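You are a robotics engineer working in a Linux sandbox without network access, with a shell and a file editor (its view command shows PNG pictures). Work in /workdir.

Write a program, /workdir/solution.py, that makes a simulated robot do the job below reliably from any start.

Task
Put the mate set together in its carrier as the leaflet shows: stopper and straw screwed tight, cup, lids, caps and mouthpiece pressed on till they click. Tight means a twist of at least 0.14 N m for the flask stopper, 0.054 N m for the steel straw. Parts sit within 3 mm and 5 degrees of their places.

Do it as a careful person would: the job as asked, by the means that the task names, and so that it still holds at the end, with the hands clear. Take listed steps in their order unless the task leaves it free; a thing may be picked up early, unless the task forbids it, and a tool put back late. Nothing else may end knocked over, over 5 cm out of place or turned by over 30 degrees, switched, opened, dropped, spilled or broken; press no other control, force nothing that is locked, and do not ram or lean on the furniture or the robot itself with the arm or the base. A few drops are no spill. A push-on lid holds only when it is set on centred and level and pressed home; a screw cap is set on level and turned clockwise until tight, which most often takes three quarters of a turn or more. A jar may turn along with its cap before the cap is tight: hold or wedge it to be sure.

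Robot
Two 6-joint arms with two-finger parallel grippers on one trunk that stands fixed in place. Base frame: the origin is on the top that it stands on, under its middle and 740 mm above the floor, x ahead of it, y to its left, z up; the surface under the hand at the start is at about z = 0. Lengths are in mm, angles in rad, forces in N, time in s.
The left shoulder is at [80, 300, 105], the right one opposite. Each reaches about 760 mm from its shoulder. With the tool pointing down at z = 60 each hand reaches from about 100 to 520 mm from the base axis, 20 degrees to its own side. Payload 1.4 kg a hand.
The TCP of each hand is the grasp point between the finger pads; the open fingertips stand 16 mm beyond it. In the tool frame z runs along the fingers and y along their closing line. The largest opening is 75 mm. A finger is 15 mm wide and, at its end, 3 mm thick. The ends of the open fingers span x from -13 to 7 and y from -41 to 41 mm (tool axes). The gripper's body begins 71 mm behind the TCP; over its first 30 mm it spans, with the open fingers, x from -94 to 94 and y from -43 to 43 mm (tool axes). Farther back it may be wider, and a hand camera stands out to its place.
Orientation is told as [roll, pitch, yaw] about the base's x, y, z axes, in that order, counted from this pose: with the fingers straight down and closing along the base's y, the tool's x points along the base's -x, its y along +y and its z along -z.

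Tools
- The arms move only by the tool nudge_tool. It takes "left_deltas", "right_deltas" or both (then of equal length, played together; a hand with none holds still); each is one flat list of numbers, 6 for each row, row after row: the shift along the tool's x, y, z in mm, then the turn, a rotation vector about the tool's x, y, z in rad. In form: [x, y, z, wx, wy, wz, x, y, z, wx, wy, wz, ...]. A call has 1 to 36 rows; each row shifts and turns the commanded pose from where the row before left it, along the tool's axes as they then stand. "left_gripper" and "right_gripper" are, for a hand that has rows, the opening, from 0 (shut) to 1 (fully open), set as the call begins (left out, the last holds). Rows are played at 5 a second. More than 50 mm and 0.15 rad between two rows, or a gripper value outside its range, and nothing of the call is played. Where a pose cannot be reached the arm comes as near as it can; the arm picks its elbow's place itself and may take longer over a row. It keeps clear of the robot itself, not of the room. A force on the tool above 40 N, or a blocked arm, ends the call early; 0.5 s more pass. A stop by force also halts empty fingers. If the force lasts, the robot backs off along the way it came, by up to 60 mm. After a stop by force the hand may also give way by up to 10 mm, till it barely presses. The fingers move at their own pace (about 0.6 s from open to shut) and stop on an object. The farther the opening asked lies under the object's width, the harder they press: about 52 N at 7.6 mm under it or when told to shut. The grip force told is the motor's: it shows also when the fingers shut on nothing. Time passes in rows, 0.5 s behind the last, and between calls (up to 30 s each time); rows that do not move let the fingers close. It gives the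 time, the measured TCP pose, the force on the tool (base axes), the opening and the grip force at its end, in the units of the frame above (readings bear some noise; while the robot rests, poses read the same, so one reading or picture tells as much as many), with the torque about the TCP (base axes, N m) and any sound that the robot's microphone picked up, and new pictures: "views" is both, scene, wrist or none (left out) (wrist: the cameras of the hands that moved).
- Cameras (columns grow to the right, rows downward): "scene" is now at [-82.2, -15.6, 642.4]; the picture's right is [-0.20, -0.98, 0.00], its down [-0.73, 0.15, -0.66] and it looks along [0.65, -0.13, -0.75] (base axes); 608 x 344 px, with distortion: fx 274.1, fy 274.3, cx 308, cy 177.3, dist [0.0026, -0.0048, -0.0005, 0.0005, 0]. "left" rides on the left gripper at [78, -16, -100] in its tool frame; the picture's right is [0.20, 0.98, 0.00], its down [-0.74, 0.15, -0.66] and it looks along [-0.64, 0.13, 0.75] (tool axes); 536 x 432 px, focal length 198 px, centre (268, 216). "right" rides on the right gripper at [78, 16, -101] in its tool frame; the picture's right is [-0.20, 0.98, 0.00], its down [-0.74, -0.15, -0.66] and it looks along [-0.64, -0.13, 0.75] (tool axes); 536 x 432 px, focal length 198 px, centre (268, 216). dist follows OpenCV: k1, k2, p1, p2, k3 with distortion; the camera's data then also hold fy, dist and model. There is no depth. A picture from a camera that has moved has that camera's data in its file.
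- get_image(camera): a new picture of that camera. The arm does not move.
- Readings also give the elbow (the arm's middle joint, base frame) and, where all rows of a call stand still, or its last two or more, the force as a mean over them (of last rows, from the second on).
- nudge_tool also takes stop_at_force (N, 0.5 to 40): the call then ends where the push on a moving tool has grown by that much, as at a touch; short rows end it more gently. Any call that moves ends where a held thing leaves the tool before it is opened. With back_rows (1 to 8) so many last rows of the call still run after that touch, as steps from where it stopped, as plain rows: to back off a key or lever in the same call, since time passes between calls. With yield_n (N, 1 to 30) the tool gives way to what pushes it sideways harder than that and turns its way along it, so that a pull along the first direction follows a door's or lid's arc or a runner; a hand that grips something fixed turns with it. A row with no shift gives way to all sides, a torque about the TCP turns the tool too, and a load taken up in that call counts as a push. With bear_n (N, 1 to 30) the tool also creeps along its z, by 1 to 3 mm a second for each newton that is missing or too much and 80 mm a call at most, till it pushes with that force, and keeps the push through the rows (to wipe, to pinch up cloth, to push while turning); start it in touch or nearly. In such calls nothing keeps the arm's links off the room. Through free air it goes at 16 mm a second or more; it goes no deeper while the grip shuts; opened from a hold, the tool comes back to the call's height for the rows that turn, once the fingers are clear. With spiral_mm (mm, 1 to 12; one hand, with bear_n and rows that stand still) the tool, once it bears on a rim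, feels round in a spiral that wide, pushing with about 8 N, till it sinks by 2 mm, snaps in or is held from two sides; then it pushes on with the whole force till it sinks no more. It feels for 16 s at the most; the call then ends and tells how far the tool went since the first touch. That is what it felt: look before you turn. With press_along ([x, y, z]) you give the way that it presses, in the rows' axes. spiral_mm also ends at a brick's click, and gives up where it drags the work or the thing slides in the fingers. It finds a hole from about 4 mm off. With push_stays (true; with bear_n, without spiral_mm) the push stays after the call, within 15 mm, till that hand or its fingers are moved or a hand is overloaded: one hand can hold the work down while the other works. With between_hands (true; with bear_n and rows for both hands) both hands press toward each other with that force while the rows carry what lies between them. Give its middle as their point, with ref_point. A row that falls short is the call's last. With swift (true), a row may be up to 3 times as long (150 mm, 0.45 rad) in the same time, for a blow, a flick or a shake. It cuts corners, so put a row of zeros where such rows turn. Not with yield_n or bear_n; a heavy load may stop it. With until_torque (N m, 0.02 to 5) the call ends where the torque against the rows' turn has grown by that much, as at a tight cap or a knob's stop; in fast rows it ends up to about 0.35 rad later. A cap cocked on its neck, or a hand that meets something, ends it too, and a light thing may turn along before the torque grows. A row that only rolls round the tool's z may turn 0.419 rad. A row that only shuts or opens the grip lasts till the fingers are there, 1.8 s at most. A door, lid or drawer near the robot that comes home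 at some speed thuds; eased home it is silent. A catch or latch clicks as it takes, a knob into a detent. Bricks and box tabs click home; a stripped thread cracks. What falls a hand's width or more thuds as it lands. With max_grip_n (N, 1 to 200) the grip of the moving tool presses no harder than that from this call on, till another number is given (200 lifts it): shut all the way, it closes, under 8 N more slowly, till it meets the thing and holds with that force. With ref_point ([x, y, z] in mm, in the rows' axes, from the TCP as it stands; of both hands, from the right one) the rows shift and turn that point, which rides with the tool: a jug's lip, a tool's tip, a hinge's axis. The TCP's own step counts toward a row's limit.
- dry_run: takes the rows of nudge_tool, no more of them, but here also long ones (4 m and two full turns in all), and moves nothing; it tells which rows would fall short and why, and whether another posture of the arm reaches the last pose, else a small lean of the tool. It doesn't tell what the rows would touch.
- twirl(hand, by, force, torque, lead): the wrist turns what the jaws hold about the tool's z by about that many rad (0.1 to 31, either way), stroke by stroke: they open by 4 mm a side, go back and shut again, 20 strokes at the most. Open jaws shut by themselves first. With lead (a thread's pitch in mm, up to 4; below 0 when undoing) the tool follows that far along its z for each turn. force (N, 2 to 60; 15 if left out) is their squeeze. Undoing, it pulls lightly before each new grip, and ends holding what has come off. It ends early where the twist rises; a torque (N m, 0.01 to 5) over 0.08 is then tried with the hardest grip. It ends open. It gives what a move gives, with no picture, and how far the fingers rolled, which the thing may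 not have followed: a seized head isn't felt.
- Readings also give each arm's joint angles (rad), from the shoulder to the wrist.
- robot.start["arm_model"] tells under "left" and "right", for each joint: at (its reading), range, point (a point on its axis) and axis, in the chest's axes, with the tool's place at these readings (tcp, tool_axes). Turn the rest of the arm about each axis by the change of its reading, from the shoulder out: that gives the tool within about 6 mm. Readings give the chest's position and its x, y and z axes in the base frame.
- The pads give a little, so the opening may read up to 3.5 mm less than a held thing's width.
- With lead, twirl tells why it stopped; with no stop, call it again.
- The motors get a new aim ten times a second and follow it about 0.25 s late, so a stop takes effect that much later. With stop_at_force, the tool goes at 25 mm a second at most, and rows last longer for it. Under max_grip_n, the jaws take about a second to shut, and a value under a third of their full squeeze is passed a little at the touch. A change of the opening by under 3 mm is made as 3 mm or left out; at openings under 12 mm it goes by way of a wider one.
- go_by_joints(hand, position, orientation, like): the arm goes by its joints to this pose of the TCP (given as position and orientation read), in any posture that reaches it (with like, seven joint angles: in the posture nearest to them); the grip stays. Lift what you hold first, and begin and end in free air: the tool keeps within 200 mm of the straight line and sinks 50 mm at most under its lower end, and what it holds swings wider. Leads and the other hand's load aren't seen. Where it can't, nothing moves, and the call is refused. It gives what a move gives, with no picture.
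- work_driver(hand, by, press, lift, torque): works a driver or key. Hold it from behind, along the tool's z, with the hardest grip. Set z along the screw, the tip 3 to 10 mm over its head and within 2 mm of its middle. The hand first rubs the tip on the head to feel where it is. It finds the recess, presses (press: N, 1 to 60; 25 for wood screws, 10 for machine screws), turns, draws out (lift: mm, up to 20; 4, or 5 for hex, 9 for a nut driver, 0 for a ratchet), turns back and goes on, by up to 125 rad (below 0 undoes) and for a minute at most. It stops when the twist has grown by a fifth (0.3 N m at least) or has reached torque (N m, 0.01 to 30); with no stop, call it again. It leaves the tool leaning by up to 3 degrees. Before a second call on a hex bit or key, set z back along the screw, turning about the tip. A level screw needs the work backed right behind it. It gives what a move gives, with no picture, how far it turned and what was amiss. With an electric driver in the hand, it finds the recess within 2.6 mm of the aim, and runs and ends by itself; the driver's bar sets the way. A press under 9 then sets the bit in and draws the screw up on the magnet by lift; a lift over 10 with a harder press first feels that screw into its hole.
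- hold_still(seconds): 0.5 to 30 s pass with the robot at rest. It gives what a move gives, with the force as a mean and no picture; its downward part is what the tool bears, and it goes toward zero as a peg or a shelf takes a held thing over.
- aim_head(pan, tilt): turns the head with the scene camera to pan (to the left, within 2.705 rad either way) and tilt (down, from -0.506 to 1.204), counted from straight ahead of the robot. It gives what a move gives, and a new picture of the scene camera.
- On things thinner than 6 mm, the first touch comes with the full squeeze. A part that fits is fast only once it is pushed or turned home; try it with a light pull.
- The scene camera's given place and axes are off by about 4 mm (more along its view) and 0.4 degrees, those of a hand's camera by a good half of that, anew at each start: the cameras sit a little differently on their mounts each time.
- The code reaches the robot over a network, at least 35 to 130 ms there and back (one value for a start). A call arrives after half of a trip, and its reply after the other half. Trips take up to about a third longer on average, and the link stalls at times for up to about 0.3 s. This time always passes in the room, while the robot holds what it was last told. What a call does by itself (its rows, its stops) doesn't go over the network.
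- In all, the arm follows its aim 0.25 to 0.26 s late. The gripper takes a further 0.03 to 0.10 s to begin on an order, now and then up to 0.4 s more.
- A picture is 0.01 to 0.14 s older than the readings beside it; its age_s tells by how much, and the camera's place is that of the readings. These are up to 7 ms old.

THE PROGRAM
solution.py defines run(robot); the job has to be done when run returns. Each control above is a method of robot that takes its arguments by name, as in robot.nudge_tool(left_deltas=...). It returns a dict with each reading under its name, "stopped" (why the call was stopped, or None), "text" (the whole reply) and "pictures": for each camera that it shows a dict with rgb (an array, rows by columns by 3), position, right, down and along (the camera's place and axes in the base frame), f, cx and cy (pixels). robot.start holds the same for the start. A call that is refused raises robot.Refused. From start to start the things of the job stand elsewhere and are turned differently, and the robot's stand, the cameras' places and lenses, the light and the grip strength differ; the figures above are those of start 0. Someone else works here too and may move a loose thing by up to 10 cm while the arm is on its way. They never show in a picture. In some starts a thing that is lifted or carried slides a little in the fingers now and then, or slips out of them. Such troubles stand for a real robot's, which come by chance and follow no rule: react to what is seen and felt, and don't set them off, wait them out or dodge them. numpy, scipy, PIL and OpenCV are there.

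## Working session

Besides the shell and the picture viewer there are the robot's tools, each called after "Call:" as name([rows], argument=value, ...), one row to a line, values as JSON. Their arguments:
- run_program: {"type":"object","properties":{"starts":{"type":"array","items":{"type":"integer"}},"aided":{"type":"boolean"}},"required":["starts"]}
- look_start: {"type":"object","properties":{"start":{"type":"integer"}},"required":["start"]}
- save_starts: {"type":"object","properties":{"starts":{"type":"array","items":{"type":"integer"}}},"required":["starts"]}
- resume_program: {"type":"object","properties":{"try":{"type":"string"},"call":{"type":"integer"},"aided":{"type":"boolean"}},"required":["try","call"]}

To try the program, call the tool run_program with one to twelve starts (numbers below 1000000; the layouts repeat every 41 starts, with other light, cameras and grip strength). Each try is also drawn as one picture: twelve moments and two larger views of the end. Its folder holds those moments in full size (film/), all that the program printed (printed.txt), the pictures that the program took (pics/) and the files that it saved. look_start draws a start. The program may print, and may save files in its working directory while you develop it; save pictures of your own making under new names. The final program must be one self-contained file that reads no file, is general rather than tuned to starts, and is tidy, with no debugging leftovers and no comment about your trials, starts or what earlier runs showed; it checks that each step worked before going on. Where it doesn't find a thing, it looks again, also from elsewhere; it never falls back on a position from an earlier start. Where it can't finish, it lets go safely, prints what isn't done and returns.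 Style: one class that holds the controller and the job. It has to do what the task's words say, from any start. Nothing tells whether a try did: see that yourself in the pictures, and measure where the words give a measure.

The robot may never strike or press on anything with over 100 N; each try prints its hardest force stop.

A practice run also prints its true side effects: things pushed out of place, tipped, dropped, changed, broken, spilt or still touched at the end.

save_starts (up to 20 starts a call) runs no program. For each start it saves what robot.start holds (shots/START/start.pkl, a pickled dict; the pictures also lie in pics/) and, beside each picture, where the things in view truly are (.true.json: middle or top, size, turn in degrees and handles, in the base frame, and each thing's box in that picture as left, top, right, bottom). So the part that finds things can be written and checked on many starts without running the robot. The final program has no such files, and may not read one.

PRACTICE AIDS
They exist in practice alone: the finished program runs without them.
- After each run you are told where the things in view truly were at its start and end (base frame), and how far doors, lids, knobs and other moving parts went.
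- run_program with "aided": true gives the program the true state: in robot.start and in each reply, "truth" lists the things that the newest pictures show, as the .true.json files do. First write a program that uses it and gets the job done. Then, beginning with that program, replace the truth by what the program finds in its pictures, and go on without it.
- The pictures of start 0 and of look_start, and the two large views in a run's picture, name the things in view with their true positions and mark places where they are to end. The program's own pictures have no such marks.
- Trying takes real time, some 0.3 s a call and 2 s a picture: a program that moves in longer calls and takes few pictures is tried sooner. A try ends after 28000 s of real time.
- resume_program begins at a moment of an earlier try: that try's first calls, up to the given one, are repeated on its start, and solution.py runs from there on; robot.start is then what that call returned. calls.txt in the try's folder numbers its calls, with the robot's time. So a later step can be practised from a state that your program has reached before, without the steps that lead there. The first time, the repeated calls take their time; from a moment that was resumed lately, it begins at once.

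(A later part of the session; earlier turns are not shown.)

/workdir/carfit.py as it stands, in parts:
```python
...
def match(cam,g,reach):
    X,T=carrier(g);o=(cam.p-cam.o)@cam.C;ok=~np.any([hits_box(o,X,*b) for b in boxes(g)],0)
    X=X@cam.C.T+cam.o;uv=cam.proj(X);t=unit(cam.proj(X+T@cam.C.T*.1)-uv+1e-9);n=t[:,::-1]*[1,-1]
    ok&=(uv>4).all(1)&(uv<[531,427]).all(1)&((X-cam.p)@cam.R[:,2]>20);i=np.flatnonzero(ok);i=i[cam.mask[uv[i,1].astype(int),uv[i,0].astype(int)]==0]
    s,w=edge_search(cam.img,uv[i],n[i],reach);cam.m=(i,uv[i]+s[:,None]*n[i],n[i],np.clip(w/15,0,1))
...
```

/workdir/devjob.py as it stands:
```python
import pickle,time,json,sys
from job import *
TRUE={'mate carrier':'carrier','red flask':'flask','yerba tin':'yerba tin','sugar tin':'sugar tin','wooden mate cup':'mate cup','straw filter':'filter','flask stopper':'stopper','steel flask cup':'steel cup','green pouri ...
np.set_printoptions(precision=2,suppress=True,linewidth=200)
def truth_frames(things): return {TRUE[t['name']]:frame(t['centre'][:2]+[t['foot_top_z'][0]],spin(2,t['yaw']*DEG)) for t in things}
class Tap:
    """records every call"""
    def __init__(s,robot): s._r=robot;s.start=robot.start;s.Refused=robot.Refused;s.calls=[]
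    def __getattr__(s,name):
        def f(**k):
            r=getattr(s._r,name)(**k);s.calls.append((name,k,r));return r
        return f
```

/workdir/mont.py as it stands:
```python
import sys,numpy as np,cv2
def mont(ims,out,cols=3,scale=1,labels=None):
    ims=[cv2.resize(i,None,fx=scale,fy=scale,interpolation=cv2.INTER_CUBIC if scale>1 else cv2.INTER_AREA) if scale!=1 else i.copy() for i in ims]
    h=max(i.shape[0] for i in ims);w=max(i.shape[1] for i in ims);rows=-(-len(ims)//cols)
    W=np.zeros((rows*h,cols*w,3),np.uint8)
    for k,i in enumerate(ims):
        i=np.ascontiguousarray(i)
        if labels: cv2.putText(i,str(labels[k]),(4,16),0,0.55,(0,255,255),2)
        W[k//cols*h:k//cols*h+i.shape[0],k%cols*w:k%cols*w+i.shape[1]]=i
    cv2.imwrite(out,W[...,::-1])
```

```bash
cd /workdir; cat src/50_seeing.py
```

```text
    # -------------------------------------------------------------------------------------------------------- seeing

    def view_from(self, camera, picture):
        """A view, with the robot's parts as they stand in its way."""
        view = new_view(camera, picture)
        if camera in HANDS:
            view.mount = self.mounts.setdefault(camera, np.linalg.inv(self.read_frame(camera)) @ view.mount)
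        self.pin(view)
        return view

    def pin(self, view):
        """Notes in a view where its camera and the robot's parts are now thought to be."""
        view.lens = self.lens(view)
        view.robot = self.robot_solids(view.camera)

    def lens(self, view, state=None):
        """The true frame of the camera that took a view."""
        carrier = self.where(view.camera if view.camera in HANDS else None, state)
        return carrier @ view.mount @ displaced(self.unknowns((view.camera, "camera"), state))

    def robot_solids(self, camera):
        """The grippers' blocks and the balls of the robot's other parts that may hide things from a camera."""
        blocks, balls = [], [BODY_BALLS]
        for hand in HANDS:
            t = self.where(hand)
            blocks += [to_world(t, block) for block in hand_blocks(hand, self.opening[hand])]
            centres, radii, _ = self.balls(hand, self.true_joints(hand, t), self.opening[hand])
            count = len(hand_balls(hand, 0)) + sum(map(len, ARM_BALLS))
            balls.append(np.c_[centres, radii][np.r_[:sum(map(len, ARM_BALLS)), count - (hand != camera):count]])
        return SimpleNamespace(blocks=blocks, planes=[planes_of(block) - [0, 0, 0, 1.2] for block in blocks], balls=np.concatenate(balls))

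    def hidden(self, solids, eye, points, without=()):
        """Whether the robot's solids or the things hide these points from the place eye."""
        hidden = behind_balls(solids.balls[:, :3], solids.balls[:, 3], eye, points)
        for planes in solids.planes:
            hidden |= behind_planes(planes, eye, points)
        for name in self.things:
            form, t = SHAPES[name], self.where(name)
            bound = to_world(t, [[0, 0, form.height / 2]]), np.hypot(form.radius, form.height / 2)
            near = np.flatnonzero(behind_balls(*bound, eye, points) & ~hidden)
            if name not in without and len(near):
                hidden[near] = behind_shape(form, to_local(t, eye), to_local(t, points[near]))
        return hidden

    def visible_samples(self, view, name, seen_at, t, without=None):
        """The edge samples that show of a thing at the frame t, which is seen_at in the camera's frame."""
        form, eye = SHAPES[name], np.linalg.inv(seen_at)[:3, 3]
        samples = contours(form, eye)
        points = samples[:, :3] + 0.3 * unit(samples[:, 6:9] + samples[:, 12:15])
        shown = in_picture(view, to_world(seen_at, points)) & ~behind_shape(form, eye, points)
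        if name not in HANDS:
            shown[shown] = ~self.hidden(view.robot, to_world(t, eye), to_world(t, points[shown]), without or [name])
        return samples[shown]

    def visible_trace(self, view, name, seen_at):
        samples = self.visible_samples(view, name, seen_at, self.where(name))
        return traced(view, samples, seen_at) if len(samples) >= 8 else None

    def misfit(self, view, name, seen_at, state):
        """The shift and turn from seen_at to where the state puts a thing in the camera's frame, and its derivative."""
        states = state + np.r_[np.zeros((1, len(state))), 1e-5 * np.eye(len(state))]
        t = np.linalg.inv(self.lens(view, states) @ seen_at) @ self.where(name, states)
        steps = np.c_[t[:, :3, 3], rotation_vector(t[:, :3, :3])]
        return steps[0], (steps[1:] - steps[0]).T / 1e-5

    def fit(self, view, name, slack=0.0):
        """Fits a thing's edges in a view; slack is a shift that it may have made unknown to the filter."""
        seen_at = np.linalg.inv(self.lens(view)) @ self.where(name)
        trace = self.visible_trace(view, name, seen_at)
        if trace is None:
            return None
        _, rates = self.misfit(view, name, seen_at, self.mean)
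        spread = rates @ self.cov @ rates.T + np.diag(np.square([0.3 + slack] * 3 + [0.002 + slack / 100] * 3))
        start, step = seen_at, rough_step(view, trace, spread, self.rng)
        for reach in (3, 2, 2):
            seen_at = start @ displaced(step)
            trace = self.visible_trace(view, name, seen_at)
            if trace is None:
                return None
            offsets, trust = nearest_edges(view, trace, reach)
            outward = (trace.stuffs[:, 0] == 0) * 1.0 - (trace.stuffs[:, 1] == 0)
            rates = np.c_[np.einsum("ni,nij->nj", trace.normal, trace.rates), outward]
            change, prior = np.zeros(7), np.pad(np.linalg.inv(spread), (0, 1)) + np.diag([0] * 6 + [1 / 0.25 ** 2])
            for width in (1.5, 1.0, 0.7, 0.6):
                weights = trust / (1 + ((offsets - rates @ change) / width) ** 2) ** 2 / 0.4 ** 2 / np.sqrt(1 + len(trust) / 15)
                information, pull = rates.T * weights @ rates, rates.T * weights @ offsets
                change = np.linalg.solve(information + prior, pull - prior @ np.r_[step, 0])
            step = step + change[:6]
        shared = information[:6, 6] / (information[6, 6] + prior[6, 6])
        agreeing = np.minimum(trust * 2, 1) * ramp(np.abs(offsets - rates @ change), 1.2, 0.6)
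        surprise = np.sqrt(step @ prior[:6, :6] @ step)
        return SimpleNamespace(seen_at=seen_at, information=information[:6, :6] - np.outer(shared, information[6, :6]),
                               pull=pull[:6] - shared * pull[6], support=agreeing.mean(), count=len(trust),
                               good=agreeing.mean() > 0.5 + 2 / len(trust) and surprise < 5,
                               surprise=surprise, trace=trace, agreeing=agreeing)

    def absorb(self, view, name, fit):
        """Updates the filter with a fit."""
        floor = np.diag(np.square([0.08 + 0.0006 * np.linalg.norm(fit.seen_at[:3, 3])] * 3 + [0.1 * DEG] * 3))
        soften = np.linalg.inv(np.eye(6) + fit.information @ floor)
        information, pull, state = soften @ fit.information, soften @ fit.pull, self.mean
        for _ in range(2):
            step, rates = self.misfit(view, name, fit.seen_at, state)
            gain = self.cov @ rates.T @ np.linalg.inv(np.eye(6) + information @ rates @ self.cov @ rates.T)
            state = self.mean + gain @ (pull - information @ (step + rates @ (self.mean - state)))
        cov = self.cov - gain @ information @ rates @ self.cov
        self.mean, self.cov = state, (cov + cov.T) / 2

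    def observe(self, view, names=None):
        """Fits the things in a view, the plainest first, and takes in the fits that are borne out."""
        def plainness(name):
            return SHAPES[name].radius * SHAPES[name].height / np.sum((self.where(name) - view.lens)[:3, 3] ** 2)

        fits = {}
        for name in names or sorted(self.things, key=plainness, reverse=True):
            fit = fits[name] = self.fit(view, name)
            if fit and fit.good:
                self.absorb(view, name, fit)
                self.pin(view)
        return {name: fit for name, fit in fits.items() if fit}

    def likely_places(self, name, views, around, count):
        """Scores and frames of places where the views show a thing's colour in its form and at its height."""
        form, pitch = SHAPES[name], 4.0
        stuff, (x, y, height), sides, out = form.probe
        length, width = max(sides), min(sides)
        low, high = np.array([[0, -800], [780, 800]])
        if around is not None:
            low, high = np.clip(around[:2] + np.array([[-1], [1]]) * (around[2] + 1.5 * form.radius + 20), low, high)
        grid = np.stack(np.meshgrid(*(np.arange(a, b + 1, pitch) for a, b in zip(low, high))), -1)
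        votes, voters = np.zeros((2,) + grid.shape[:2], np.float32)
        for view in views:
            eye = view.lens[:3, 3]
            points = np.dstack([grid + out * unit(eye[:2] - grid), np.full(votes.shape, height)])
            ahead = to_local(view.lens, points)
            at = pixels(view, ahead)
            shown = view.weight * in_picture(view, ahead) * sampled(view.free, at)
            votes += shown * sampled(view.odds[STUFFS.index(stuff)], at)
            voters += shown
        votes /= voters + 0.3
        gaps = prism_gaps(np.dstack([grid, np.full(votes.shape, 5)]), 0, 0, self.obstacles(without=self.family(name)) + FIXTURES, 50)
        allowed = gaps > 0.8 * min(form.radius, 25)
        if around is not None:
            allowed &= np.linalg.norm(grid - around[:2], axis=-1) < around[2] + np.hypot(x, y)
        rim, yaws = min(width, 25) + 6, np.arange(*YAWS[name], 12 / length) if length > width else np.zeros(1)
        reach = int((length + rim) / pitch) + 2
        cells, scores = np.mgrid[-reach:reach + 1, -reach:reach + 1].T * pitch, []
        for yaw in yaws:
            outside = np.linalg.norm(np.maximum(np.abs(cells @ spin(2, yaw)[:2, :2]) - sides + width, 0), axis=-1) - width
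            inner, outer = ramp(outside, 2, -2), ramp(outside, 0, 4) * ramp(outside, rim + 4, rim)
            if stuff == "edge":
                inner, outer = ramp(np.abs(outside), 5, 1), ramp(outside, -5, -9) * 1.0
            scores.append(cv2.filter2D(votes, -1, inner / inner.sum() - (0.7 if stuff != "edge" else 1.2) * outer / outer.sum()) * allowed)
        score, yaws = np.max(scores, 0), yaws[np.argmax(scores, 0)]
        peaks = np.argwhere((score >= cv2.dilate(score, np.ones((2 * int(width / pitch) + 3,) * 2))) & (score > 0.02))
        return [(score[row, column], standing(*grid[row, column], yaws[row, column]) @ frame([-x, -y, 0]))
                for row, column in peaks[np.argsort(-score[tuple(peaks.T)])[:count]]]

    def unexplained(self, view, name):
        """A mask of a view that is dim where the robot or a known thing outside the named one's family shows."""
        mask = np.ones(view.image.shape[:2], np.float32)
        hulls = [(to_world(self.where(other), SHAPES[other].edges[:, :3]), 0.05) for other in set(self.things) - set(self.family(name))]
        balls = view.robot.balls[:, None]
        hulls += [(points, 0.0) for points in view.robot.blocks + list(balls[..., :3] + balls[..., 3:] * CIRCLE @ view.lens[:3, :3].T)]
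        for points, value in hulls:
            ahead = to_local(view.lens, points)
            ahead = ahead[ahead[:, 2] > 10]
            if len(ahead) > 2:
                cv2.fillConvexPoly(mask, cv2.convexHull(pixels(view, ahead).clip(-9999, 9999).round().astype(np.int32)), value)
        return cv2.erode(mask, np.ones((3, 3)))

    def best_shift(self, name, views, t, pitch, blur):
        """The score and the frame of the best level shift of a thing from the frame t, judged in all views."""
        shifts = np.c_[np.mgrid[-4:5, -4:5].reshape(2, -1).T * pitch, np.zeros(81)]
        total, weight = np.zeros(81), 0.5
        for view in views:
            seen_at = np.linalg.inv(view.lens) @ t
            samples = self.visible_samples(view, name, seen_at, t, self.family(name))
            if len(samples) >= 8:
                share = view.weight * min(len(samples) / (0.4 * len(SHAPES[name].edges)), 1)
                samples = samples[::len(samples) // 70 + 1]
                trace = traced(view, samples, seen_at)
                places = pixels(view, to_local(view.lens, to_world(t, samples[:, :3]) + shifts[:, None]))
                free = 0.2 + 0.8 * sampled(view.free, places)
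                total += share * (free * edge_scores(*blurred(view, trace, blur), trace, places, 0.5 + blur)).mean(1)
                weight += share * free.mean()
        return total.max() / weight, frame(shifts[np.argmax(total)]) @ t

    def candidates(self, name, views, around=None):
        """Scores and frames of the places where the views may show a thing standing on the table, the best first."""
        form, found = SHAPES[name], []
        pitch, turn = np.clip(form.radius / 6, 2.0, 7), min(10 / form.radius, 0.4)
        for view in views:
            view.free = self.unexplained(view, name)
        yaws = {"carrier": (0, np.pi), "filter": (0, 1.05, 2.1)}.get(name, [0])
        rough = [(vote, *self.best_shift(name, views, t @ standing(0, 0, yaw), pitch, 1.5))
                 for vote, t in self.likely_places(name, views, around, 3 if name == "carrier" else 7) for yaw in yaws]
        for vote, _, t in sorted(rough, key=lambda row: -row[0] - row[1])[:3]:
            score, t = max((self.best_shift(name, views, t @ standing(0, 0, turn * part), pitch / 3, 0.9)
                            for part in ((-1, -0.5, 0, 0.5, 1) if form.radius > 50 else (0,))), key=lambda pair: pair[0])
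            found.append((score + vote, t))
        return sorted(found, key=lambda pair: -pair[0])

    # ------------------------------------------------------------------------------------------------------- finding

    def stand(self, name, t):
        """Records that a thing stands on the table at about the frame t."""
        self.put(name, t, [8, 8, 0.05, 0, 0, 6 / SHAPES[name].radius * bool(SHAPES[name].blocks)])
        for part, place in STORED.items():
            if name == "holder" and part not in self.things:
                self.put(part, t @ place, [0.5, 0.5, 0.5, 0.04, 0.04, 0], name)

    def locate(self, names, views, around=None):
        """Searches the views for things; of those that are alike the plainest find is settled first."""
        for group in ALIKE:
            group = [name for name in group if name in names]
            while group:
                offers = [(score, name, t) for name in group for score, t in self.candidates(name, views, around)[:1]]
                score, name, t = max(offers, key=lambda offer: offer[0], default=(0, None, None))
                if score < FOUND:
                    break
                group.remove(name)
                if name == "holder":
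                    t = max((t, t @ standing(0, 0, np.pi)),
                            key=lambda t: self.best_shift("mouthpiece", views, t @ STORED["mouthpiece"], 2, 1.5)[0])
                marks = np.c_[[0, 60 * (SHAPES[name].radius > 50)], np.zeros((2, 2))]
                if name not in self.things or np.abs(to_world(t, marks) - to_world(self.where(name), marks)).max() > 10:
                    self.stand(name, t)

    def snap(self, *hands):
        """Views from the cameras of these hands."""
        reply = self.take_reading(self.robot.nudge_tool(views="wrist", **{hand + "_deltas": [0.0] * 6 for hand in hands}))
        return [self.view_from(hand, reply["pictures"][hand]) for hand in hands]

    def overview(self, pan, tilt=0.9):
        return self.view_from("scene", self.take_reading(self.robot.aim_head(pan=pan, tilt=tilt))["pictures"]["scene"])

    def survey(self):
        """Finds all things and, with them as landmarks, the errors of the arms."""
        pictures = self.robot.start["pictures"]
        for hand in HANDS:
            self.observe(self.view_from(hand, pictures[hand]), [hand])
        views = [self.view_from("scene", pictures["scene"])]
        for hand in HANDS:
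            self.rise(hand, 240)
        for hand in HANDS:
            self.park(hand)
        views += [self.overview(pan) for pan in (0.45, -0.45, 0.0)]
        self.locate(LANDMARKS, views)
        for view in views[1:]:
            self.observe(view)
        for view in views:
            view.lens = self.lens(view)
        views += self.tour(TOURS[0])
        self.locate(SHAPES, views)
        for tour in TOURS[1:]:
            missing = [name for group in ALIKE for name in group if name not in self.things]
            if missing:
                views += self.tour(tour)
                self.locate(missing, views)

    def tour(self, poses):
        """Looks over the table with each hand from these poses, given for the left one."""
        views = []
        for hand, side in HANDS.items():
            for pose in np.multiply(poses, [1, side, 1, side, 1]):
                if self.room(hand, tool_frame([pose]), WIDEST, self.obstacles(hand))[0] > 15:
                    self.travel(hand, pose, WIDEST)
                    views += self.snap(hand)
                    self.observe(views[-1])
            self.park(hand)
        return views
```

```bash
cd /workdir; cat src/60_handling.py dv.py vs.py solution.py
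```

```text
    # ------------------------------------------------------------------------------------------------------ handling

    def grasp_poses(self, hand, name, t):
        """Poses, by grip and by yaw, with the TCP on the axis of a thing at the frame t."""
        outward = np.arctan2(*(t[:3, 3] - arm_base(hand))[1::-1])
        return np.array([[[*to_world(t, [0, 0, height]), outward + yaw, tilt] for yaw in SWINGS]
                         for height, _ in PARTS[name].grips for tilt in TILTS])

    def grasp_merits(self, hand, name, t, lift):
        """Grasp poses and their merits: the room that they leave, there and lifted, and the ease of the wrist."""
        poses, part = self.grasp_poses(hand, name, t), PARTS[name]
        prisms = np.array(self.obstacles(without=[name, part.base if lift < 0 else name]))
        prisms[prisms[:, 8] < t[2, 3] + 2, 8] -= 7
        opening = min(part.grips[0][1] + 16, WIDEST)
        room = np.minimum(*(self.room(hand, tool_frame(poses + [0, 0, z, 0, 0]), opening, prisms, enough=14) for z in (0, abs(lift))))
        return poses, np.where(room > 3, room - 4 * np.abs(poses[..., 4] - part.tilt) - 1.2 * np.abs(SWINGS), -99)

    def lift_of(self, name):
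        """How far a part is lifted when it is picked: out of its holder, and till the open fingers clear its top."""
        return max(SHAPES[name].height - PARTS[name].grips[0][0] + 30, 35)

    def legs(self, hand, name, start, end, seated):
        """The ways in which a hand can take a part from one frame to another, the best first."""
        part = PARTS[name]
        picks, first = self.grasp_merits(hand, name, start, self.lift_of(name))
        if first.max() < -50:
            return []
        places, second = self.grasp_merits(hand, name, end, -max(part.depth + 25, self.lift_of(name)) if seated else self.lift_of(name))
        merits = first[:, :, None] + second[:, None, :] + 2 * np.minimum(first[:, :, None], second[:, None, :])
        if name == "filter" and seated:
            turn = places[:, None, :, 3] - picks[:, :, None, 3] - heading(end) + heading(start)
            merits[np.abs(wrapped(turn, np.pi)) > 0.11] = -999
        legs = []
        for grip, table in enumerate(merits):
            a, b = np.unravel_index(np.argmax(table), table.shape)
            if table[a, b] > -50:
                legs.append(SimpleNamespace(merit=table[a, b] / 4, hand=hand, pick=picks[grip, a], place=places[grip, b], end=end,
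                                            seated=seated, grip=part.grips[grip // len(TILTS)]))
        return sorted(legs, key=lambda leg: -leg.merit)

    def passable(self, name, leg):
        """Whether there is a clear way for a leg's load."""
        load = self.load_of(name, np.linalg.inv(tool_frame(leg.pick)) @ frame(leg.pick[:3] - leg.grip[0] * UP))
        start, goal = leg.pick + [0, 0, self.lift_of(name), 0, 0], leg.place + [0, 0, PARTS[name].depth * leg.seated + 14, 0, 0]
        return self.route(leg.hand, start, goal, leg.grip[1], self.obstacles(without=[name]), load, 200) is not None

    def plan(self, name):
        """The next leg of a part's way to its seat: straight there, or to a free spot from which it gets there."""
        part, start = PARTS[name], self.where(name)
        seat = self.where(part.base) @ part.seat
        direct = sorted((leg for hand in HANDS for leg in self.legs(hand, name, start, seat, True)), key=lambda leg: -leg.merit)
        direct = next((leg for leg in direct[:6] if self.passable(name, leg)), None)
        if direct and (direct.merit > 5 or name in STORED):
            return direct
        spots = np.array([[x, y, 5] for x in range(140, 520, 30) for y in range(-360, 361, 30)], float)
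        gaps = prism_gaps(spots, SHAPES[name].radius, 0, self.obstacles(without=[name]) + FIXTURES, 70)
        order = np.argsort(0.1 * np.linalg.norm(spots - [300, 0, 0], axis=1) - gaps)
        relays, tried = [], []
        for spot in spots[order][gaps[order] > 20]:
            if len(tried) < 12 and all(np.linalg.norm(spot - other) > 55 for other in tried):
                tried.append(spot)
                for yaw in np.arange(0, np.pi, 0.8 if name == "filter" else 4):
                    end = standing(*spot[:2], yaw)
                    onward = max((leg.merit for hand in HANDS for leg in self.legs(hand, name, end, seat, True)), default=-99)
                    relays += [(min(leg.merit, onward) + 0.1 * (leg.merit + onward), leg) for hand in HANDS if onward > -50
                               for leg in self.legs(hand, name, start, end, False)[:2]]
        for merit, leg in sorted(relays, key=lambda pair: -pair[0])[:12]:
            if (not direct or merit > direct.merit + 5) and self.passable(name, leg):
                return leg
        if not direct:
            raise Setback(f"no way to bring the {name} to its place")
        return direct

    def look(self, *hands):
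        """Updates the estimate from the hands' cameras; gives, for each thing, how many views bore it out."""
        seen = {}
        for view in self.snap(*hands):
            for name, fit in self.observe(view).items():
                seen[name] = seen.get(name, 0) + fit.good
        return seen

    def grasp_frame(self, name, leg):
        return tool_frame(np.r_[to_world(self.where(name), [0, 0, leg.grip[0]]), leg.pick[3:]])

    def pick(self, name, leg):
        """Grips a part and lifts it."""
        hand, width, lift = leg.hand, leg.grip[1], self.lift_of(name)
        self.park(OTHER[hand])
        self.travel(hand, leg.pick + [0, 0, lift, 0, 0], min(width + 18, WIDEST))
        for height in (lift, min(lift, SHAPES[name].height - leg.grip[0] + 21), 0):
            if height < lift:
                self.settle(hand, frame(height * UP) @ self.grasp_frame(name, leg), 0.8, 2)
            if not self.look(hand).get(name):
                raise Setback(f"the {name} is not where it was")
        self.settle(hand, self.grasp_frame(name, leg))
        self.set_fingers(hand, 0, max_grip_n=PARTS[name].squeeze)
        if not width - 6 < self.opening[hand] < width + 2.5:
            self.set_fingers(hand, min(width + 18, WIDEST))
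            raise Setback(f"the fingers missed the {name}")
        t = self.where(name)
        t[:3, 3] -= self.where(hand)[:3, 1] * to_local(self.where(hand), to_world(t, [0, 0, leg.grip[0]]))[1]
        self.put(name, t, [1, 1, 1.5, 0.025, 0.025, 0.05 * (name == "filter")], hand)
        self.move(hand, frame(lift * UP) @ self.where(hand), stride=12)
        self.look(hand)

    def carrying_frame(self, hand, name, t, yaw):
        """The tool frame, at about this yaw, that brings the held part to the frame t, up to a turn about its axis."""
        grip = np.linalg.inv(self.where(name)) @ self.where(hand)
        turn = wrapped(yaw - pose_of(t @ grip)[3])
        return t @ standing(0, 0, np.pi * round(turn / np.pi) if name == "filter" else turn) @ grip

    def watch(self, hand, target, clear_of):
        """Brings a hand's camera to see the target from the side, while the other hand works there; tells whether it can."""
        worker = OTHER[hand]
        prisms = self.obstacles() + self.arm_prisms(worker, margin=30) + self.arm_prisms(worker, clear_of, WIDEST, 30)
        poses, lenses = self.viewpoints(hand, target, prisms, 130, 330, 0.2, 0.8)
        across = unit((self.where(worker) @ MOUNTS[worker])[:3, 3] - target)
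        merits = -np.linalg.norm(lenses - target, axis=1) / 120 - np.abs(unit(lenses - target) @ across) ** 2
        solids, name = self.robot_solids(hand), self.held(worker)
        marks = np.r_[target + (SHAPES[name].radius + 2) * CIRCLE, target + [[0, 0, 15], [0, 0, 30]]]
        best = np.argsort(-merits)[:25]
        shown = [1 - self.hidden(solids, lenses[k], marks, [name]).mean() for k in best]
        for k in best[np.argsort(-merits[best] - 3 * np.array(shown))][:3]:
            if self.route(hand, pose_of(self.where(hand)), poses[k], WIDEST, self.obstacles(hand), None, 100) is not None:
                self.travel(hand, poses[k], WIDEST)
                return True
        return False

    def seat_of(self, name, height=0.0):
        return self.where(PARTS[name].base) @ PARTS[name].seat @ frame(height * UP)

    def offset(self, name):
        """A part's place in the frame of its seat, and its lean."""
        t = np.linalg.inv(self.seat_of(name)) @ self.where(name)
        return t[:3, 3], np.arccos(min(t[2, 2], 1))

    def line_up(self, name, leg, cameras):
        """Brings the held part to just above its seat, centred and level."""
        hand, depth = leg.hand, PARTS[name].depth
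        for gap in (6, 2.5, 2.5, 2.5, 2.5):
            self.look(*cameras)
            place, lean = self.offset(name)
            if np.linalg.norm(place[:2]) < 0.5 and lean < 1.0 * DEG and place[2] < depth + 4:
                break
            self.settle(hand, self.carrying_frame(hand, name, self.seat_of(name, depth + gap), leg.place[3]), 0.35)

    def let_go(self, hand, name, base):
        """Opens the fingers round a part, which from then on moves with the base, and draws the hand up."""
        self.put(name, self.where(name), [0.8, 0.8, 1.5, 0.02, 0.02, 0.05 * (name == "filter")], base)
        self.set_fingers(hand, min(self.opening[hand] + 16, WIDEST))
        self.move(hand, frame(self.lift_of(name) * UP) @ self.where(hand), stride=15)

    def bring(self, name, leg):
        """Carries the held part to above its seat and lines it up; gives the cameras that see it."""
        hand, depth = leg.hand, PARTS[name].depth
        self.travel(hand, pose_of(self.carrying_frame(hand, name, self.seat_of(name, depth + 14), leg.place[3])))
        watched = self.watch(OTHER[hand], self.seat_of(name, depth)[:3, 3], self.carrying_frame(hand, name, self.seat_of(name), leg.place[3]))
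        cameras = [hand, OTHER[hand]][:1 + watched]
        self.line_up(name, leg, cameras)
        return cameras

    def set_down(self, name, leg):
        """Stands the held part on a free spot of the table."""
        hand = leg.hand
        self.travel(hand, pose_of(self.carrying_frame(hand, name, frame(20 * UP) @ leg.end, leg.place[3])))
        self.look(hand)
        self.settle(hand, self.carrying_frame(hand, name, frame(4 * UP) @ leg.end, leg.place[3]))
        self.move(hand, frame(-6 * UP) @ self.where(hand), stride=3)
        self.let_go(hand, name, None)
        self.look(hand)

    def lower(self, name, leg, beyond):
        """Lowers the held part onto its seat, aiming somewhat beyond it; gives the height that is left."""
        self.move(leg.hand, self.carrying_frame(leg.hand, name, self.seat_of(name, -beyond), leg.place[3]), stride=5)
        return self.offset(name)[0][2]

    def ease(self, hand):
        """Takes the push off a hand that bears on something."""
        self.command(hand, [self.read_frame(hand)])

    def stroke(self, hand, axis, turn, sink=0.0, **options):
        """Turns the tool clockwise about the z axis of a frame, aiming lower by sink; tells how far it got."""
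        start = np.linalg.inv(axis) @ self.where(hand)
        angles = np.linspace(0, turn, int(abs(turn) / 0.1) + 2)[1:]
        aims = axis @ frame(np.outer(angles * 0 - sink, UP), spin(2, -angles)) @ start
        self.command(hand, self.command_for(hand, aims), **options)
        return wrapped(-heading(np.linalg.inv(axis) @ self.where(hand) @ np.linalg.inv(start)) - turn / 2) + turn / 2

    def downward(self, hand):
        return [float(v) for v in -self.where(hand)[2, :3]]
"""dev harness: logging, checkpoints, truth comparison"""
import os
from devjob import *
from replay import draw
class Tap:
    def __init__(s,robot): s._r=robot;s.start=robot.start;s.Refused=robot.Refused;s.n=0;s.truth={};s.note(robot.start)
    def note(s,r):
        for t in r.get('truth',[]):
            if t['name'] in TRUE: s.truth[TRUE[t['name']]]=t
    def __getattr__(s,name):
        def f(**k):
            r=getattr(s._r,name)(**k);s.n+=1;s.note(r);s.last=r
            with open('replies.txt','a') as f: print(s.n,name,{a:(b if not a.endswith('deltas') else len(b)//6) for a,b in k.items()},'|',' ; '.join('%s %s'%(a,b) for a,b in r.items() if a not in('text','pictures','truth') and not a.startswith(('chest','head','left joints','right joints'))),file=f)
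            return r
        return f
KEEP=('mean','cov','slots','things','aim','mounts','joints','opening')
class Dev(MateSetJob):
    shots=0;quiet=False
    def __init__(s,robot):
        super().__init__(Tap(robot));s.t0=time.time()
    def save(s,tag):
        pickle.dump(({k:getattr(s,k) for k in KEEP},s.robot.n),open(f'ck_{tag}.pkl','wb'));print('CK',tag,'call',s.robot.n,'%.0fs'%(time.time()-s.t0))
    def load(s,path):
        d,s.robot.n=pickle.load(open(path,'rb'));s.__dict__.update(d)
    def observe(s,view,names=None):
        F=super().observe(view,names);s.shots+=1;s.F=F
        im=np.ascontiguousarray(draw(view,[f for f in F.values()],1));cv2.imwrite('o%03d_%s.jpg'%(s.robot.n,view.camera),im[...,::-1],[1,92])
        with open('fits.txt','a') as f: print(s.robot.n,view.camera,' '.join('%s:%d/%.2f/%.1f'%(n,f.count,f.support,f.surprise)+'!'*int(not f.good) for n,f in F.items()),file=f)
        return F
    def tell(s,name,tag=''):
        p,l=s.offset(name);T=s.robot.truth;b=PARTS[name].base;o=''
        if name in T and b in T:
            tb=frame(T[b]['centre'][:2]+[T[b]['foot_top_z'][0]],spin(2,T[b]['yaw']*DEG))@PARTS[name].seat
            o='true %s z%.0f tilt %s'%((np.array(T[name]['centre'][:2])-tb[:2,3]).round(0),T[name]['foot_top_z'][0],T[name]['tilt'])
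        print(s.robot.n,name,tag,'off',p.round(1),'lean %.1f'%(l/DEG),o)
    def force(s,h): r=s.reading;return 'F%s T%s op %.1f g %.0f %s %s'%(np.array(r[h+'_ft_force']).round(0),np.array(r[h+'_wrist_torque']),r[h+'_opening'],r[h+'_gripper_force'],r['stopped'] or '',{k:v for k,v in r.items() if not k.startswith(('left_','right_','chest','head','left joints','right joints')) and k not in('t','text','pictures','stopped','truth')} or '')
import sys,glob,cv2
from mont import mont
d=glob.glob('runs/%s*'%sys.argv[1])[0];a,b=int(sys.argv[2]),int(sys.argv[3]);cols=int(sys.argv[4]) if len(sys.argv)>4 else 3;sc=float(sys.argv[5]) if len(sys.argv)>5 else 1
F=[f for f in sorted(glob.glob(d+'/o*.jpg')) if a<=int(f.split('/o')[-1].split('_')[0])<=b]
mont([cv2.imread(f)[...,::-1] for f in F],'v/a.png',cols,sc,[f.split('/o')[-1][:-4] for f in F])
for l in open(d+'/fits.txt'):
    if a<=int(l.split()[0])<=b: print(l.strip()[:330])
import sys
sys.path.insert(0,'/workdir')
from dv import *
def run(robot):
    J=Dev(robot);h='left';log=[]
    def note(tag): log.append((tag,joint_angles(h,J.aim[h]),J.joints[h].copy(),np.r_[J.reading[h+'_ft_force'],J.reading[h+'_wrist_torque']]))
    J.rise(h,150);J.set_fingers(h,0)
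    for x,y,yaw,tilt in [(330,400,.35,0),(330,400,.35,.5),(330,400,1.1,.5),(330,400,-.4,.4),(480,450,.35,.5)]:
        J.move(h,tool_frame([x,y,90,yaw,tilt]));note('free')
        for z in (50,40,35,38,45): J.move(h,tool_frame([x,y,z,yaw,tilt]));note('free')
        for d in (1,-1,-1,1): 
            x+=d;y+=d;J.move(h,tool_frame([x,y,45,yaw,tilt]));note('free')
        for z in (15,5,-5,-15,-25,-15,0): J.move(h,tool_frame([x,y,z,yaw,tilt]),stride=5);note('press')
        J.move(h,tool_frame([x,y,90,yaw,tilt]))
    pickle.dump(log,open('log.pkl','wb'))
```

```bash
cd /workdir; cat devjob.py build.py; ls runs; ls runs/013_start0 | head -80; tail -40 runs/013_start0/printed.txt | cut -c1-220
```

```text
import pickle,time,json,sys
from job import *
TRUE={'mate carrier':'carrier','red flask':'flask','yerba tin':'yerba tin','sugar tin':'sugar tin','wooden mate cup':'mate cup','straw filter':'filter','flask stopper':'stopper','steel flask cup':'steel cup','green pouring lid':'green lid','green spout cap':'green cap','yellow pouring lid':'yellow lid','yellow spout cap':'yellow cap','steel straw':'straw','blue mouthpiece':'mouthpiece','straw holder':'holder','leaflet':'leaflet'}
np.set_printoptions(precision=2,suppress=True,linewidth=200)
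def truth_frames(things): return {TRUE[t['name']]:frame(t['centre'][:2]+[t['foot_top_z'][0]],spin(2,t['yaw']*DEG)) for t in things}
class Tap:
    """records every call"""
    def __init__(s,robot): s._r=robot;s.start=robot.start;s.Refused=robot.Refused;s.calls=[]
    def __getattr__(s,name):
        def f(**k):
            r=getattr(s._r,name)(**k);s.calls.append((name,k,r));return r
        return f
import glob
s=''.join(open(f).read() for f in sorted(glob.glob('/workdir/src/*.py')))
open('/workdir/job.py','w').write(s)
004_start0
005_start0
006_start0
006_start25
007_start23
008_start0
009_start1
009_start11
009_start13
009_start14
009_start19
009_start22
009_start29
009_start37
009_start4
009_start7
010_start0
011_start0
012_start0
013_start0
014_start0
014_start41
calls.txt
ck_filter.pkl
ck_flask.pkl
ck_mate_cup.pkl
ck_strawup.pkl
ck_sugar_tin.pkl
ck_yerba_tin.pkl
film
film.png
fits.txt
leg.pkl
o027_right.jpg
o031_right.jpg
o034_right.jpg
o042_right.jpg
o046_left.jpg
o046_right.jpg
o052_left.jpg
o052_right.jpg
o058_left.jpg
o058_right.jpg
o064_left.jpg
o064_right.jpg
o070_left.jpg
o070_right.jpg
o080_left.jpg
o080_right.jpg
o083_left.jpg
o086_left.jpg
o090_left.jpg
o096_left.jpg
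o100_left.jpg
o100_right.jpg
o106_left.jpg
o106_right.jpg
o112_left.jpg
o112_right.jpg
o118_left.jpg
o118_right.jpg
o124_left.jpg
o124_right.jpg
o134_left.jpg
o134_right.jpg
o137_left.jpg
o141_left.jpg
o145_left.jpg
o153_left.jpg
o156_left.jpg
o156_right.jpg
o162_left.jpg
o162_right.jpg
o168_left.jpg
o168_right.jpg
o174_left.jpg
o174_right.jpg
o180_left.jpg
o180_right.jpg
o190_left.jpg
o190_right.jpg
o194_right.jpg
o198_right.jpg
o202_right.jpg
o210_right.jpg
o215_left.jpg
o215_right.jpg
o218_left.jpg
o218_right.jpg
o224_left.jpg
o224_right.jpg
o227_left.jpg
o227_right.jpg
o232_left.jpg
o232_right.jpg
o236_right.jpg
o240_right.jpg
o244_right.jpg
o252_right.jpg
o256_left.jpg
o256_right.jpg
o262_left.jpg
sugar tin right [ 525.8 -544.2   68.    -0.5    0.4] [ 243.9 -165.9   82.     0.6    0.4] F[-3.  1. -2.] T[-0.03 -0.01 -0.03] op 43.5 g 26  
75 sugar tin ['right', 'left'] off [ 0.2  0.4 25.5] lean 0.3 true [1. 1.] z40 tilt 0
76 sugar tin F[-0.  0.  4.] T[-0.13  0.09  0.02] op 43.5 g 26   off [ 0.4 -1.9 -1. ] lean 0.1 true [-0. -0.] z14 tilt 0
80 sugar tin end off [ 0.4 -1.5 -0.7] lean 0.1 true [-0. -0.] z14 tilt 0
CK sugar_tin call 80 79s
yerba tin left [318.8 144.4  85.   -0.5   0.3] [233.9 -96.2  99.1  -1.2   0.3] F[-1. -1. -3.] T[-0.02 -0.01  0.01] op 53.1 g 26  
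129 yerba tin ['left', 'right'] off [-0.1  0.1 24.1] lean 0.2 true [1. 0.] z38 tilt 0
130 yerba tin F[ 2. -3.  5.] T[ 0.09  0.01 -0.02] op 53.1 g 25   off [-0.4 -1.4 -0.1] lean 0.1 true [0. 1.] z14 tilt 0
134 yerba tin end off [-1.  -0.7 -0.7] lean 0.2 true [0. 1.] z14 tilt 0
CK yerba_tin call 134 167s
flask left [607.8 155.1 135.   -0.3   0.8] [222.8 -18.5 149.1  -1.1   0.8] F[-4.  1. -6.] T[-0.04 -0.08 -0.01] op 57.3 g 52  
185 flask ['left', 'right'] off [-2.  -0.3 23.2] lean 0.4 true [-1.  2.] z36 tilt 2
186 flask F[-0.  0.  6.] T[ 0.24  0.05 -0.04] op 57.3 g 52   off [23.3  6.3 20.1] lean 5.1 true [ 4. -7.] z31 tilt 7
190 flask end off [23.8  8.  21.4] lean 5.4 true [  9. -20.] z18 tilt 15
CK flask call 190 259s
filter right [364.7  -7.1  53.9   1.6   0.3] [ 261.3 -287.1   68.2   -0.5    0.3] F[-0.  0. -1.] T[ 0.02 -0.04 -0.02] op 13.1 g 23  
227 filter ['right', 'left'] off [ 0.2  0.  24.4] lean 0.1 true [1. 1.] z39 tilt 1
228 filter F[ 1. -1.  5.] T[-0.06  0.03  0.02] op 13.1 g 23   off [-0.2 -0.9 -0.3] lean 0.2 true [-0.  1.] z14 tilt 1
232 filter end off [ 0.2 -0.6 -1.2] lean 0.5 true [-0.  1.] z14 tilt 0
CK filter call 232 329s
mate cup right [ 385.4 -255.3   66.     0.1    0.3] [ 253.5 -233.7   80.2    1.1    0.3] F[-0. -0. -3.] T[-0.02 -0.03  0.  ] op 55.0 g 24  
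268 mate cup ['right', 'left'] off [-0.  -0.4 24.2] lean 0.1 true [-1.  1.] z38 tilt 0
269 mate cup F[-0.  1.  7.] T[-0.05 -0.03  0.  ] op 55.0 g 24   off [ 0.6 -0.4 -0.5] lean 0.2 true [-1.  1.] z14 tilt 0
273 mate cup end off [-0.6 -0.3 -0.2] lean 0.7 true [-1.  1.] z14 tilt 0
CK mate_cup call 273 393s
straw right [ 355.4 -454.    90.    -0.5    0.3] [ 260.  -285.7  137.6    0.1    0.3] F[-1.  1. -1.] T[-0.01 -0.02  0.  ] op 14.1 g 26  
307 straw ['right', 'left'] off [ 0.4  0.2 12.3] lean 0.2 true [0. 1.] z68 tilt 1
CK strawup call 307 453s
```

View /workdir/start0/pics/000_scene.png

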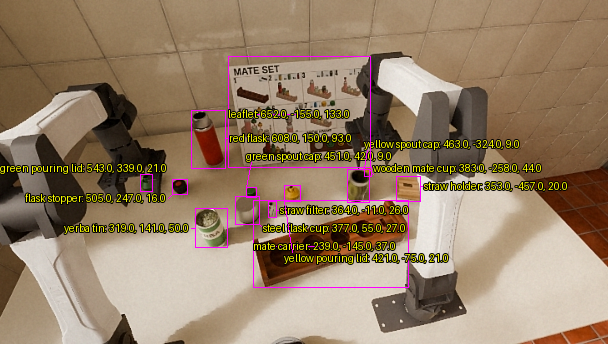

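```bash
cd /workdir; python vs.py 013 153 180 4 0.8; awk '$1>=150 && $1<=190' runs/013_start0/replies.txt | python -c "
import sys,re
for l in sys.stdin:
    m=re.match(r'(\d+) (\w+) (\{.*?\}) \|(.*)',l)
    d=dict((p.strip().split(' ',1)) for p in m.group(4).split(' ; ') if ' ' in p.strip())
    print(m.group(1),m.group(3)[:50],d.get('left_position'),d.get('left_orientation'),d.get('left_ft_force'))
" | head -50
```

```text
153 left leaflet:18/0.73/1.2 flask:91/0.89/0.8
156 left leaflet:60/0.80/2.3 flask:86/0.78/1.6 carrier:120/0.51/1.2! yerba tin:55/0.71/1.7 steel cup:109/0.65/1.7 sugar tin:50/0.66/0.5 filter:78/0.76/0.9 yellow lid:98/0.79/0.9 holder:14/0.58/0.6! mouthpiece:63/0.61/1.4
156 right carrier:78/0.72/1.4 flask:58/0.69/1.8 yerba tin:45/0.75/1.5 steel cup:88/0.85/1.1 filter:73/0.65/1.6 green cap:40/0.98/0.5 green lid:84/0.44/1.5! stopper:93/0.72/1.9
162 left leaflet:50/0.69/1.8 carrier:109/0.54/1.8 flask:92/0.79/0.8 yerba tin:52/0.69/1.6 steel cup:66/0.70/1.8 sugar tin:47/0.66/1.3 filter:77/0.72/1.1 yellow lid:97/0.73/1.4 holder:15/0.62/0.7! mouthpiece:56/0.41/0.8!
162 right carrier:76/0.69/1.4 flask:68/0.55/1.2 yerba tin:45/0.75/0.4 steel cup:89/0.87/0.8 filter:73/0.64/0.8 green cap:40/0.99/0.6 green lid:84/0.48/1.1! stopper:93/0.69/1.4
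168 left leaflet:50/0.67/1.7 carrier:103/0.55/1.2 flask:94/0.69/2.6 yerba tin:55/0.67/1.0 steel cup:65/0.72/1.8 sugar tin:47/0.72/1.2 filter:77/0.74/1.0 yellow lid:96/0.79/1.7 holder:14/0.58/0.8! mouthpiece:56/0.42/0.9!
168 right carrier:72/0.73/1.3 flask:66/0.63/1.9 yerba tin:45/0.72/0.3 steel cup:88/0.86/0.8 filter:73/0.65/0.8 green cap:39/0.97/0.2 green lid:84/0.49/1.6! stopper:93/0.72/1.4
174 left leaflet:49/0.69/1.2 carrier:106/0.52/1.0 flask:92/0.74/2.3 yerba tin:55/0.75/0.9 steel cup:71/0.71/2.2 sugar tin:47/0.67/0.8 filter:77/0.75/1.2 yellow lid:96/0.78/1.4 holder:14/0.60/0.6! mouthpiece:56/0.47/1.1!
174 right carrier:74/0.75/1.1 flask:67/0.56/1.5 yerba tin:45/0.79/0.3 steel cup:89/0.86/0.9 filter:73/0.66/0.5 green cap:39/0.95/0.4 green lid:84/0.52/1.2! stopper:93/0.71/1.2
180 left leaflet:50/0.68/1.3 carrier:113/0.54/1.5 flask:91/0.76/2.2 yerba tin:55/0.70/1.2 steel cup:68/0.69/1.2 sugar tin:47/0.66/1.1 filter:77/0.78/1.1 yellow lid:96/0.75/1.4 holder:14/0.61/0.7! mouthpiece:56/0.52/1.2!
180 right carrier:72/0.74/1.5 flask:66/0.59/1.2 yerba tin:45/0.80/0.2 steel cup:89/0.85/0.5 filter:73/0.64/0.6 green cap:39/0.99/0.2 green lid:84/0.50/1.0! stopper:93/0.70/1.3
150 {'left_deltas': 2} [604.9, 144.7, 150.7] [-0.045, -0.873, -0.216] [-1.6, 0.4, -0.1]
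151 {'max_grip_n': 60, 'left_gripper': 0.0, 'left_delt [604.9, 144.9, 150.9] [-0.045, -0.873, -0.214] [1.6, -0.3, 1.8]
152 {'left_deltas': 8} [599.9, 146.3, 217.8] [-0.042, -0.826, -0.218] [-4.3, 0.4, -4.5]
153 {'views': 'wrist', 'left_deltas': 1} [599.9, 146.3, 217.8] [-0.042, -0.826, -0.218] [-4.2, 1.2, -5.6]
154 {'left_deltas': 30} [208.3, -27.6, 190.9] [-0.042, -0.815, -1.049] [1.0, -1.7, -1.0]
155 {'right_gripper': 1.0, 'right_deltas': 34} [208.2, -27.6, 190.9] [-0.042, -0.815, -1.049] [1.3, -1.4, -0.7]
156 {'views': 'wrist', 'left_deltas': 1, 'right_deltas [208.2, -27.6, 190.9] [-0.042, -0.815, -1.049] [0.8, -0.4, -0.1]
157 {'left_deltas': 2} [208.3, -28.5, 191.0] [-0.045, -0.834, -1.047] [0.8, -0.9, 1.8]
158 {'left_deltas': 2} [208.2, -33.2, 192.5] [-0.064, -0.859, -1.044] [0.6, -0.7, -2.3]
159 {'left_deltas': 2} [208.7, -34.2, 192.8] [-0.072, -0.864, -1.039] [-0.5, -0.8, -2.1]
160 {'left_deltas': 2} [209.0, -34.5, 193.2] [-0.07, -0.866, -1.035] [-0.3, 0.2, -3.3]
161 {'left_deltas': 2} [208.7, -34.5, 194.2] [-0.065, -0.869, -1.039] [0.0, 0.7, -2.8]
162 {'views': 'wrist', 'left_deltas': 1, 'right_deltas [208.7, -34.5, 194.2] [-0.065, -0.869, -1.039] [0.9, -0.2, -4.0]
163 {'left_deltas': 3} [207.1, -31.8, 191.3] [-0.063, -0.859, -1.04] [0.9, -0.9, 1.7]
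164 {'left_deltas': 2} [208.4, -32.4, 191.0] [-0.061, -0.862, -1.04] [0.1, 0.9, -1.0]
165 {'left_deltas': 2} [209.1, -33.8, 191.2] [-0.061, -0.869, -1.039] [-0.2, 1.2, -1.1]
166 {'left_deltas': 2} [209.6, -34.2, 191.2] [-0.065, -0.873, -1.032] [0.5, 0.3, -0.6]
167 {'left_deltas': 2} [210.0, -34.4, 191.4] [-0.058, -0.874, -1.04] [-0.9, 0.7, -2.0]
168 {'views': 'wrist', 'left_deltas': 1, 'right_deltas [210.0, -34.4, 191.4] [-0.058, -0.874, -1.04] [0.0, -0.6, -1.4]
169 {'left_deltas': 2} [209.2, -34.4, 191.0] [-0.063, -0.873, -1.037] [1.3, -1.5, 0.6]
170 {'left_deltas': 2} [209.4, -34.3, 191.0] [-0.063, -0.873, -1.037] [0.8, -0.9, -1.4]
171 {'left_deltas': 2} [209.4, -34.0, 191.0] [-0.061, -0.871, -1.033] [1.0, 0.2, -2.5]
172 {'left_deltas': 2} [209.8, -33.8, 191.4] [-0.063, -0.871, -1.032] [-0.2, -0.1, -3.5]
173 {'left_deltas': 2} [209.8, -32.9, 191.3] [-0.063, -0.869, -1.031] [0.7, -1.1, -2.2]
174 {'views': 'wrist', 'left_deltas': 1, 'right_deltas [209.8, -32.9, 191.3] [-0.063, -0.869, -1.031] [0.8, -1.4, -2.7]
175 {'left_deltas': 2} [208.4, -33.3, 191.0] [-0.064, -0.867, -1.031] [0.0, -0.1, 0.1]
176 {'left_deltas': 2} [208.7, -33.1, 191.1] [-0.063, -0.869, -1.032] [0.3, 0.0, 0.2]
177 {'left_deltas': 2} [209.3, -33.0, 191.1] [-0.063, -0.869, -1.036] [-0.3, 0.4, -0.9]
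178 {'left_deltas': 2} [208.7, -33.1, 191.2] [-0.061, -0.869, -1.04] [0.3, 0.2, -0.4]
179 {'left_deltas': 2} [209.4, -33.1, 191.2] [-0.061, -0.871, -1.035] [0.1, -1.0, -0.1]
180 {'views': 'wrist', 'left_deltas': 1, 'right_deltas [209.4, -33.1, 191.2] [-0.061, -0.871, -1.035] [0.5, -0.3, -0.6]
181 {'left_deltas': 2} [208.1, -33.2, 191.2] [-0.063, -0.873, -1.035] [0.6, -1.4, 1.7]
182 {'left_deltas': 2} [208.6, -33.1, 191.0] [-0.063, -0.871, -1.035] [0.0, 1.7, -2.3]
183 {'left_deltas': 2} [208.9, -32.9, 191.0] [-0.063, -0.873, -1.033] [-0.1, 0.4, -2.5]
184 {'left_deltas': 2} [209.8, -32.8, 191.0] [-0.063, -0.871, -1.031] [-1.5, 1.2, -1.6]
185 {'left_deltas': 2} [209.1, -33.1, 191.2] [-0.061, -0.873, -1.033] [0.0, -0.7, -0.6]
186 {'left_deltas': 9} [213.1, -44.2, 188.3] [-0.077, -0.965, -1.023] [-0.1, 0.4, 5.8]
187 {'left_deltas': 2} [213.1, -44.8, 189.5] [-0.06, -0.969, -1.031] [1.4, -0.9, 0.3]
188 {'left_gripper': 0.9773333333333333, 'left_deltas' [212.2, -44.3, 188.9] [-0.065, -0.963, -1.033] [0.4, -0.3, 0.1]
189 {'left_deltas': 7} [210.5, -42.8, 268.7] [-0.067, -0.971, -1.035] [-0.6, 0.7, -2.4]
190 {'views': 'wrist', 'left_deltas': 1, 'right_deltas [210.5, -42.8, 268.7] [-0.067, -0.971, -1.035] [0.2, 1.2, -1.2]
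```

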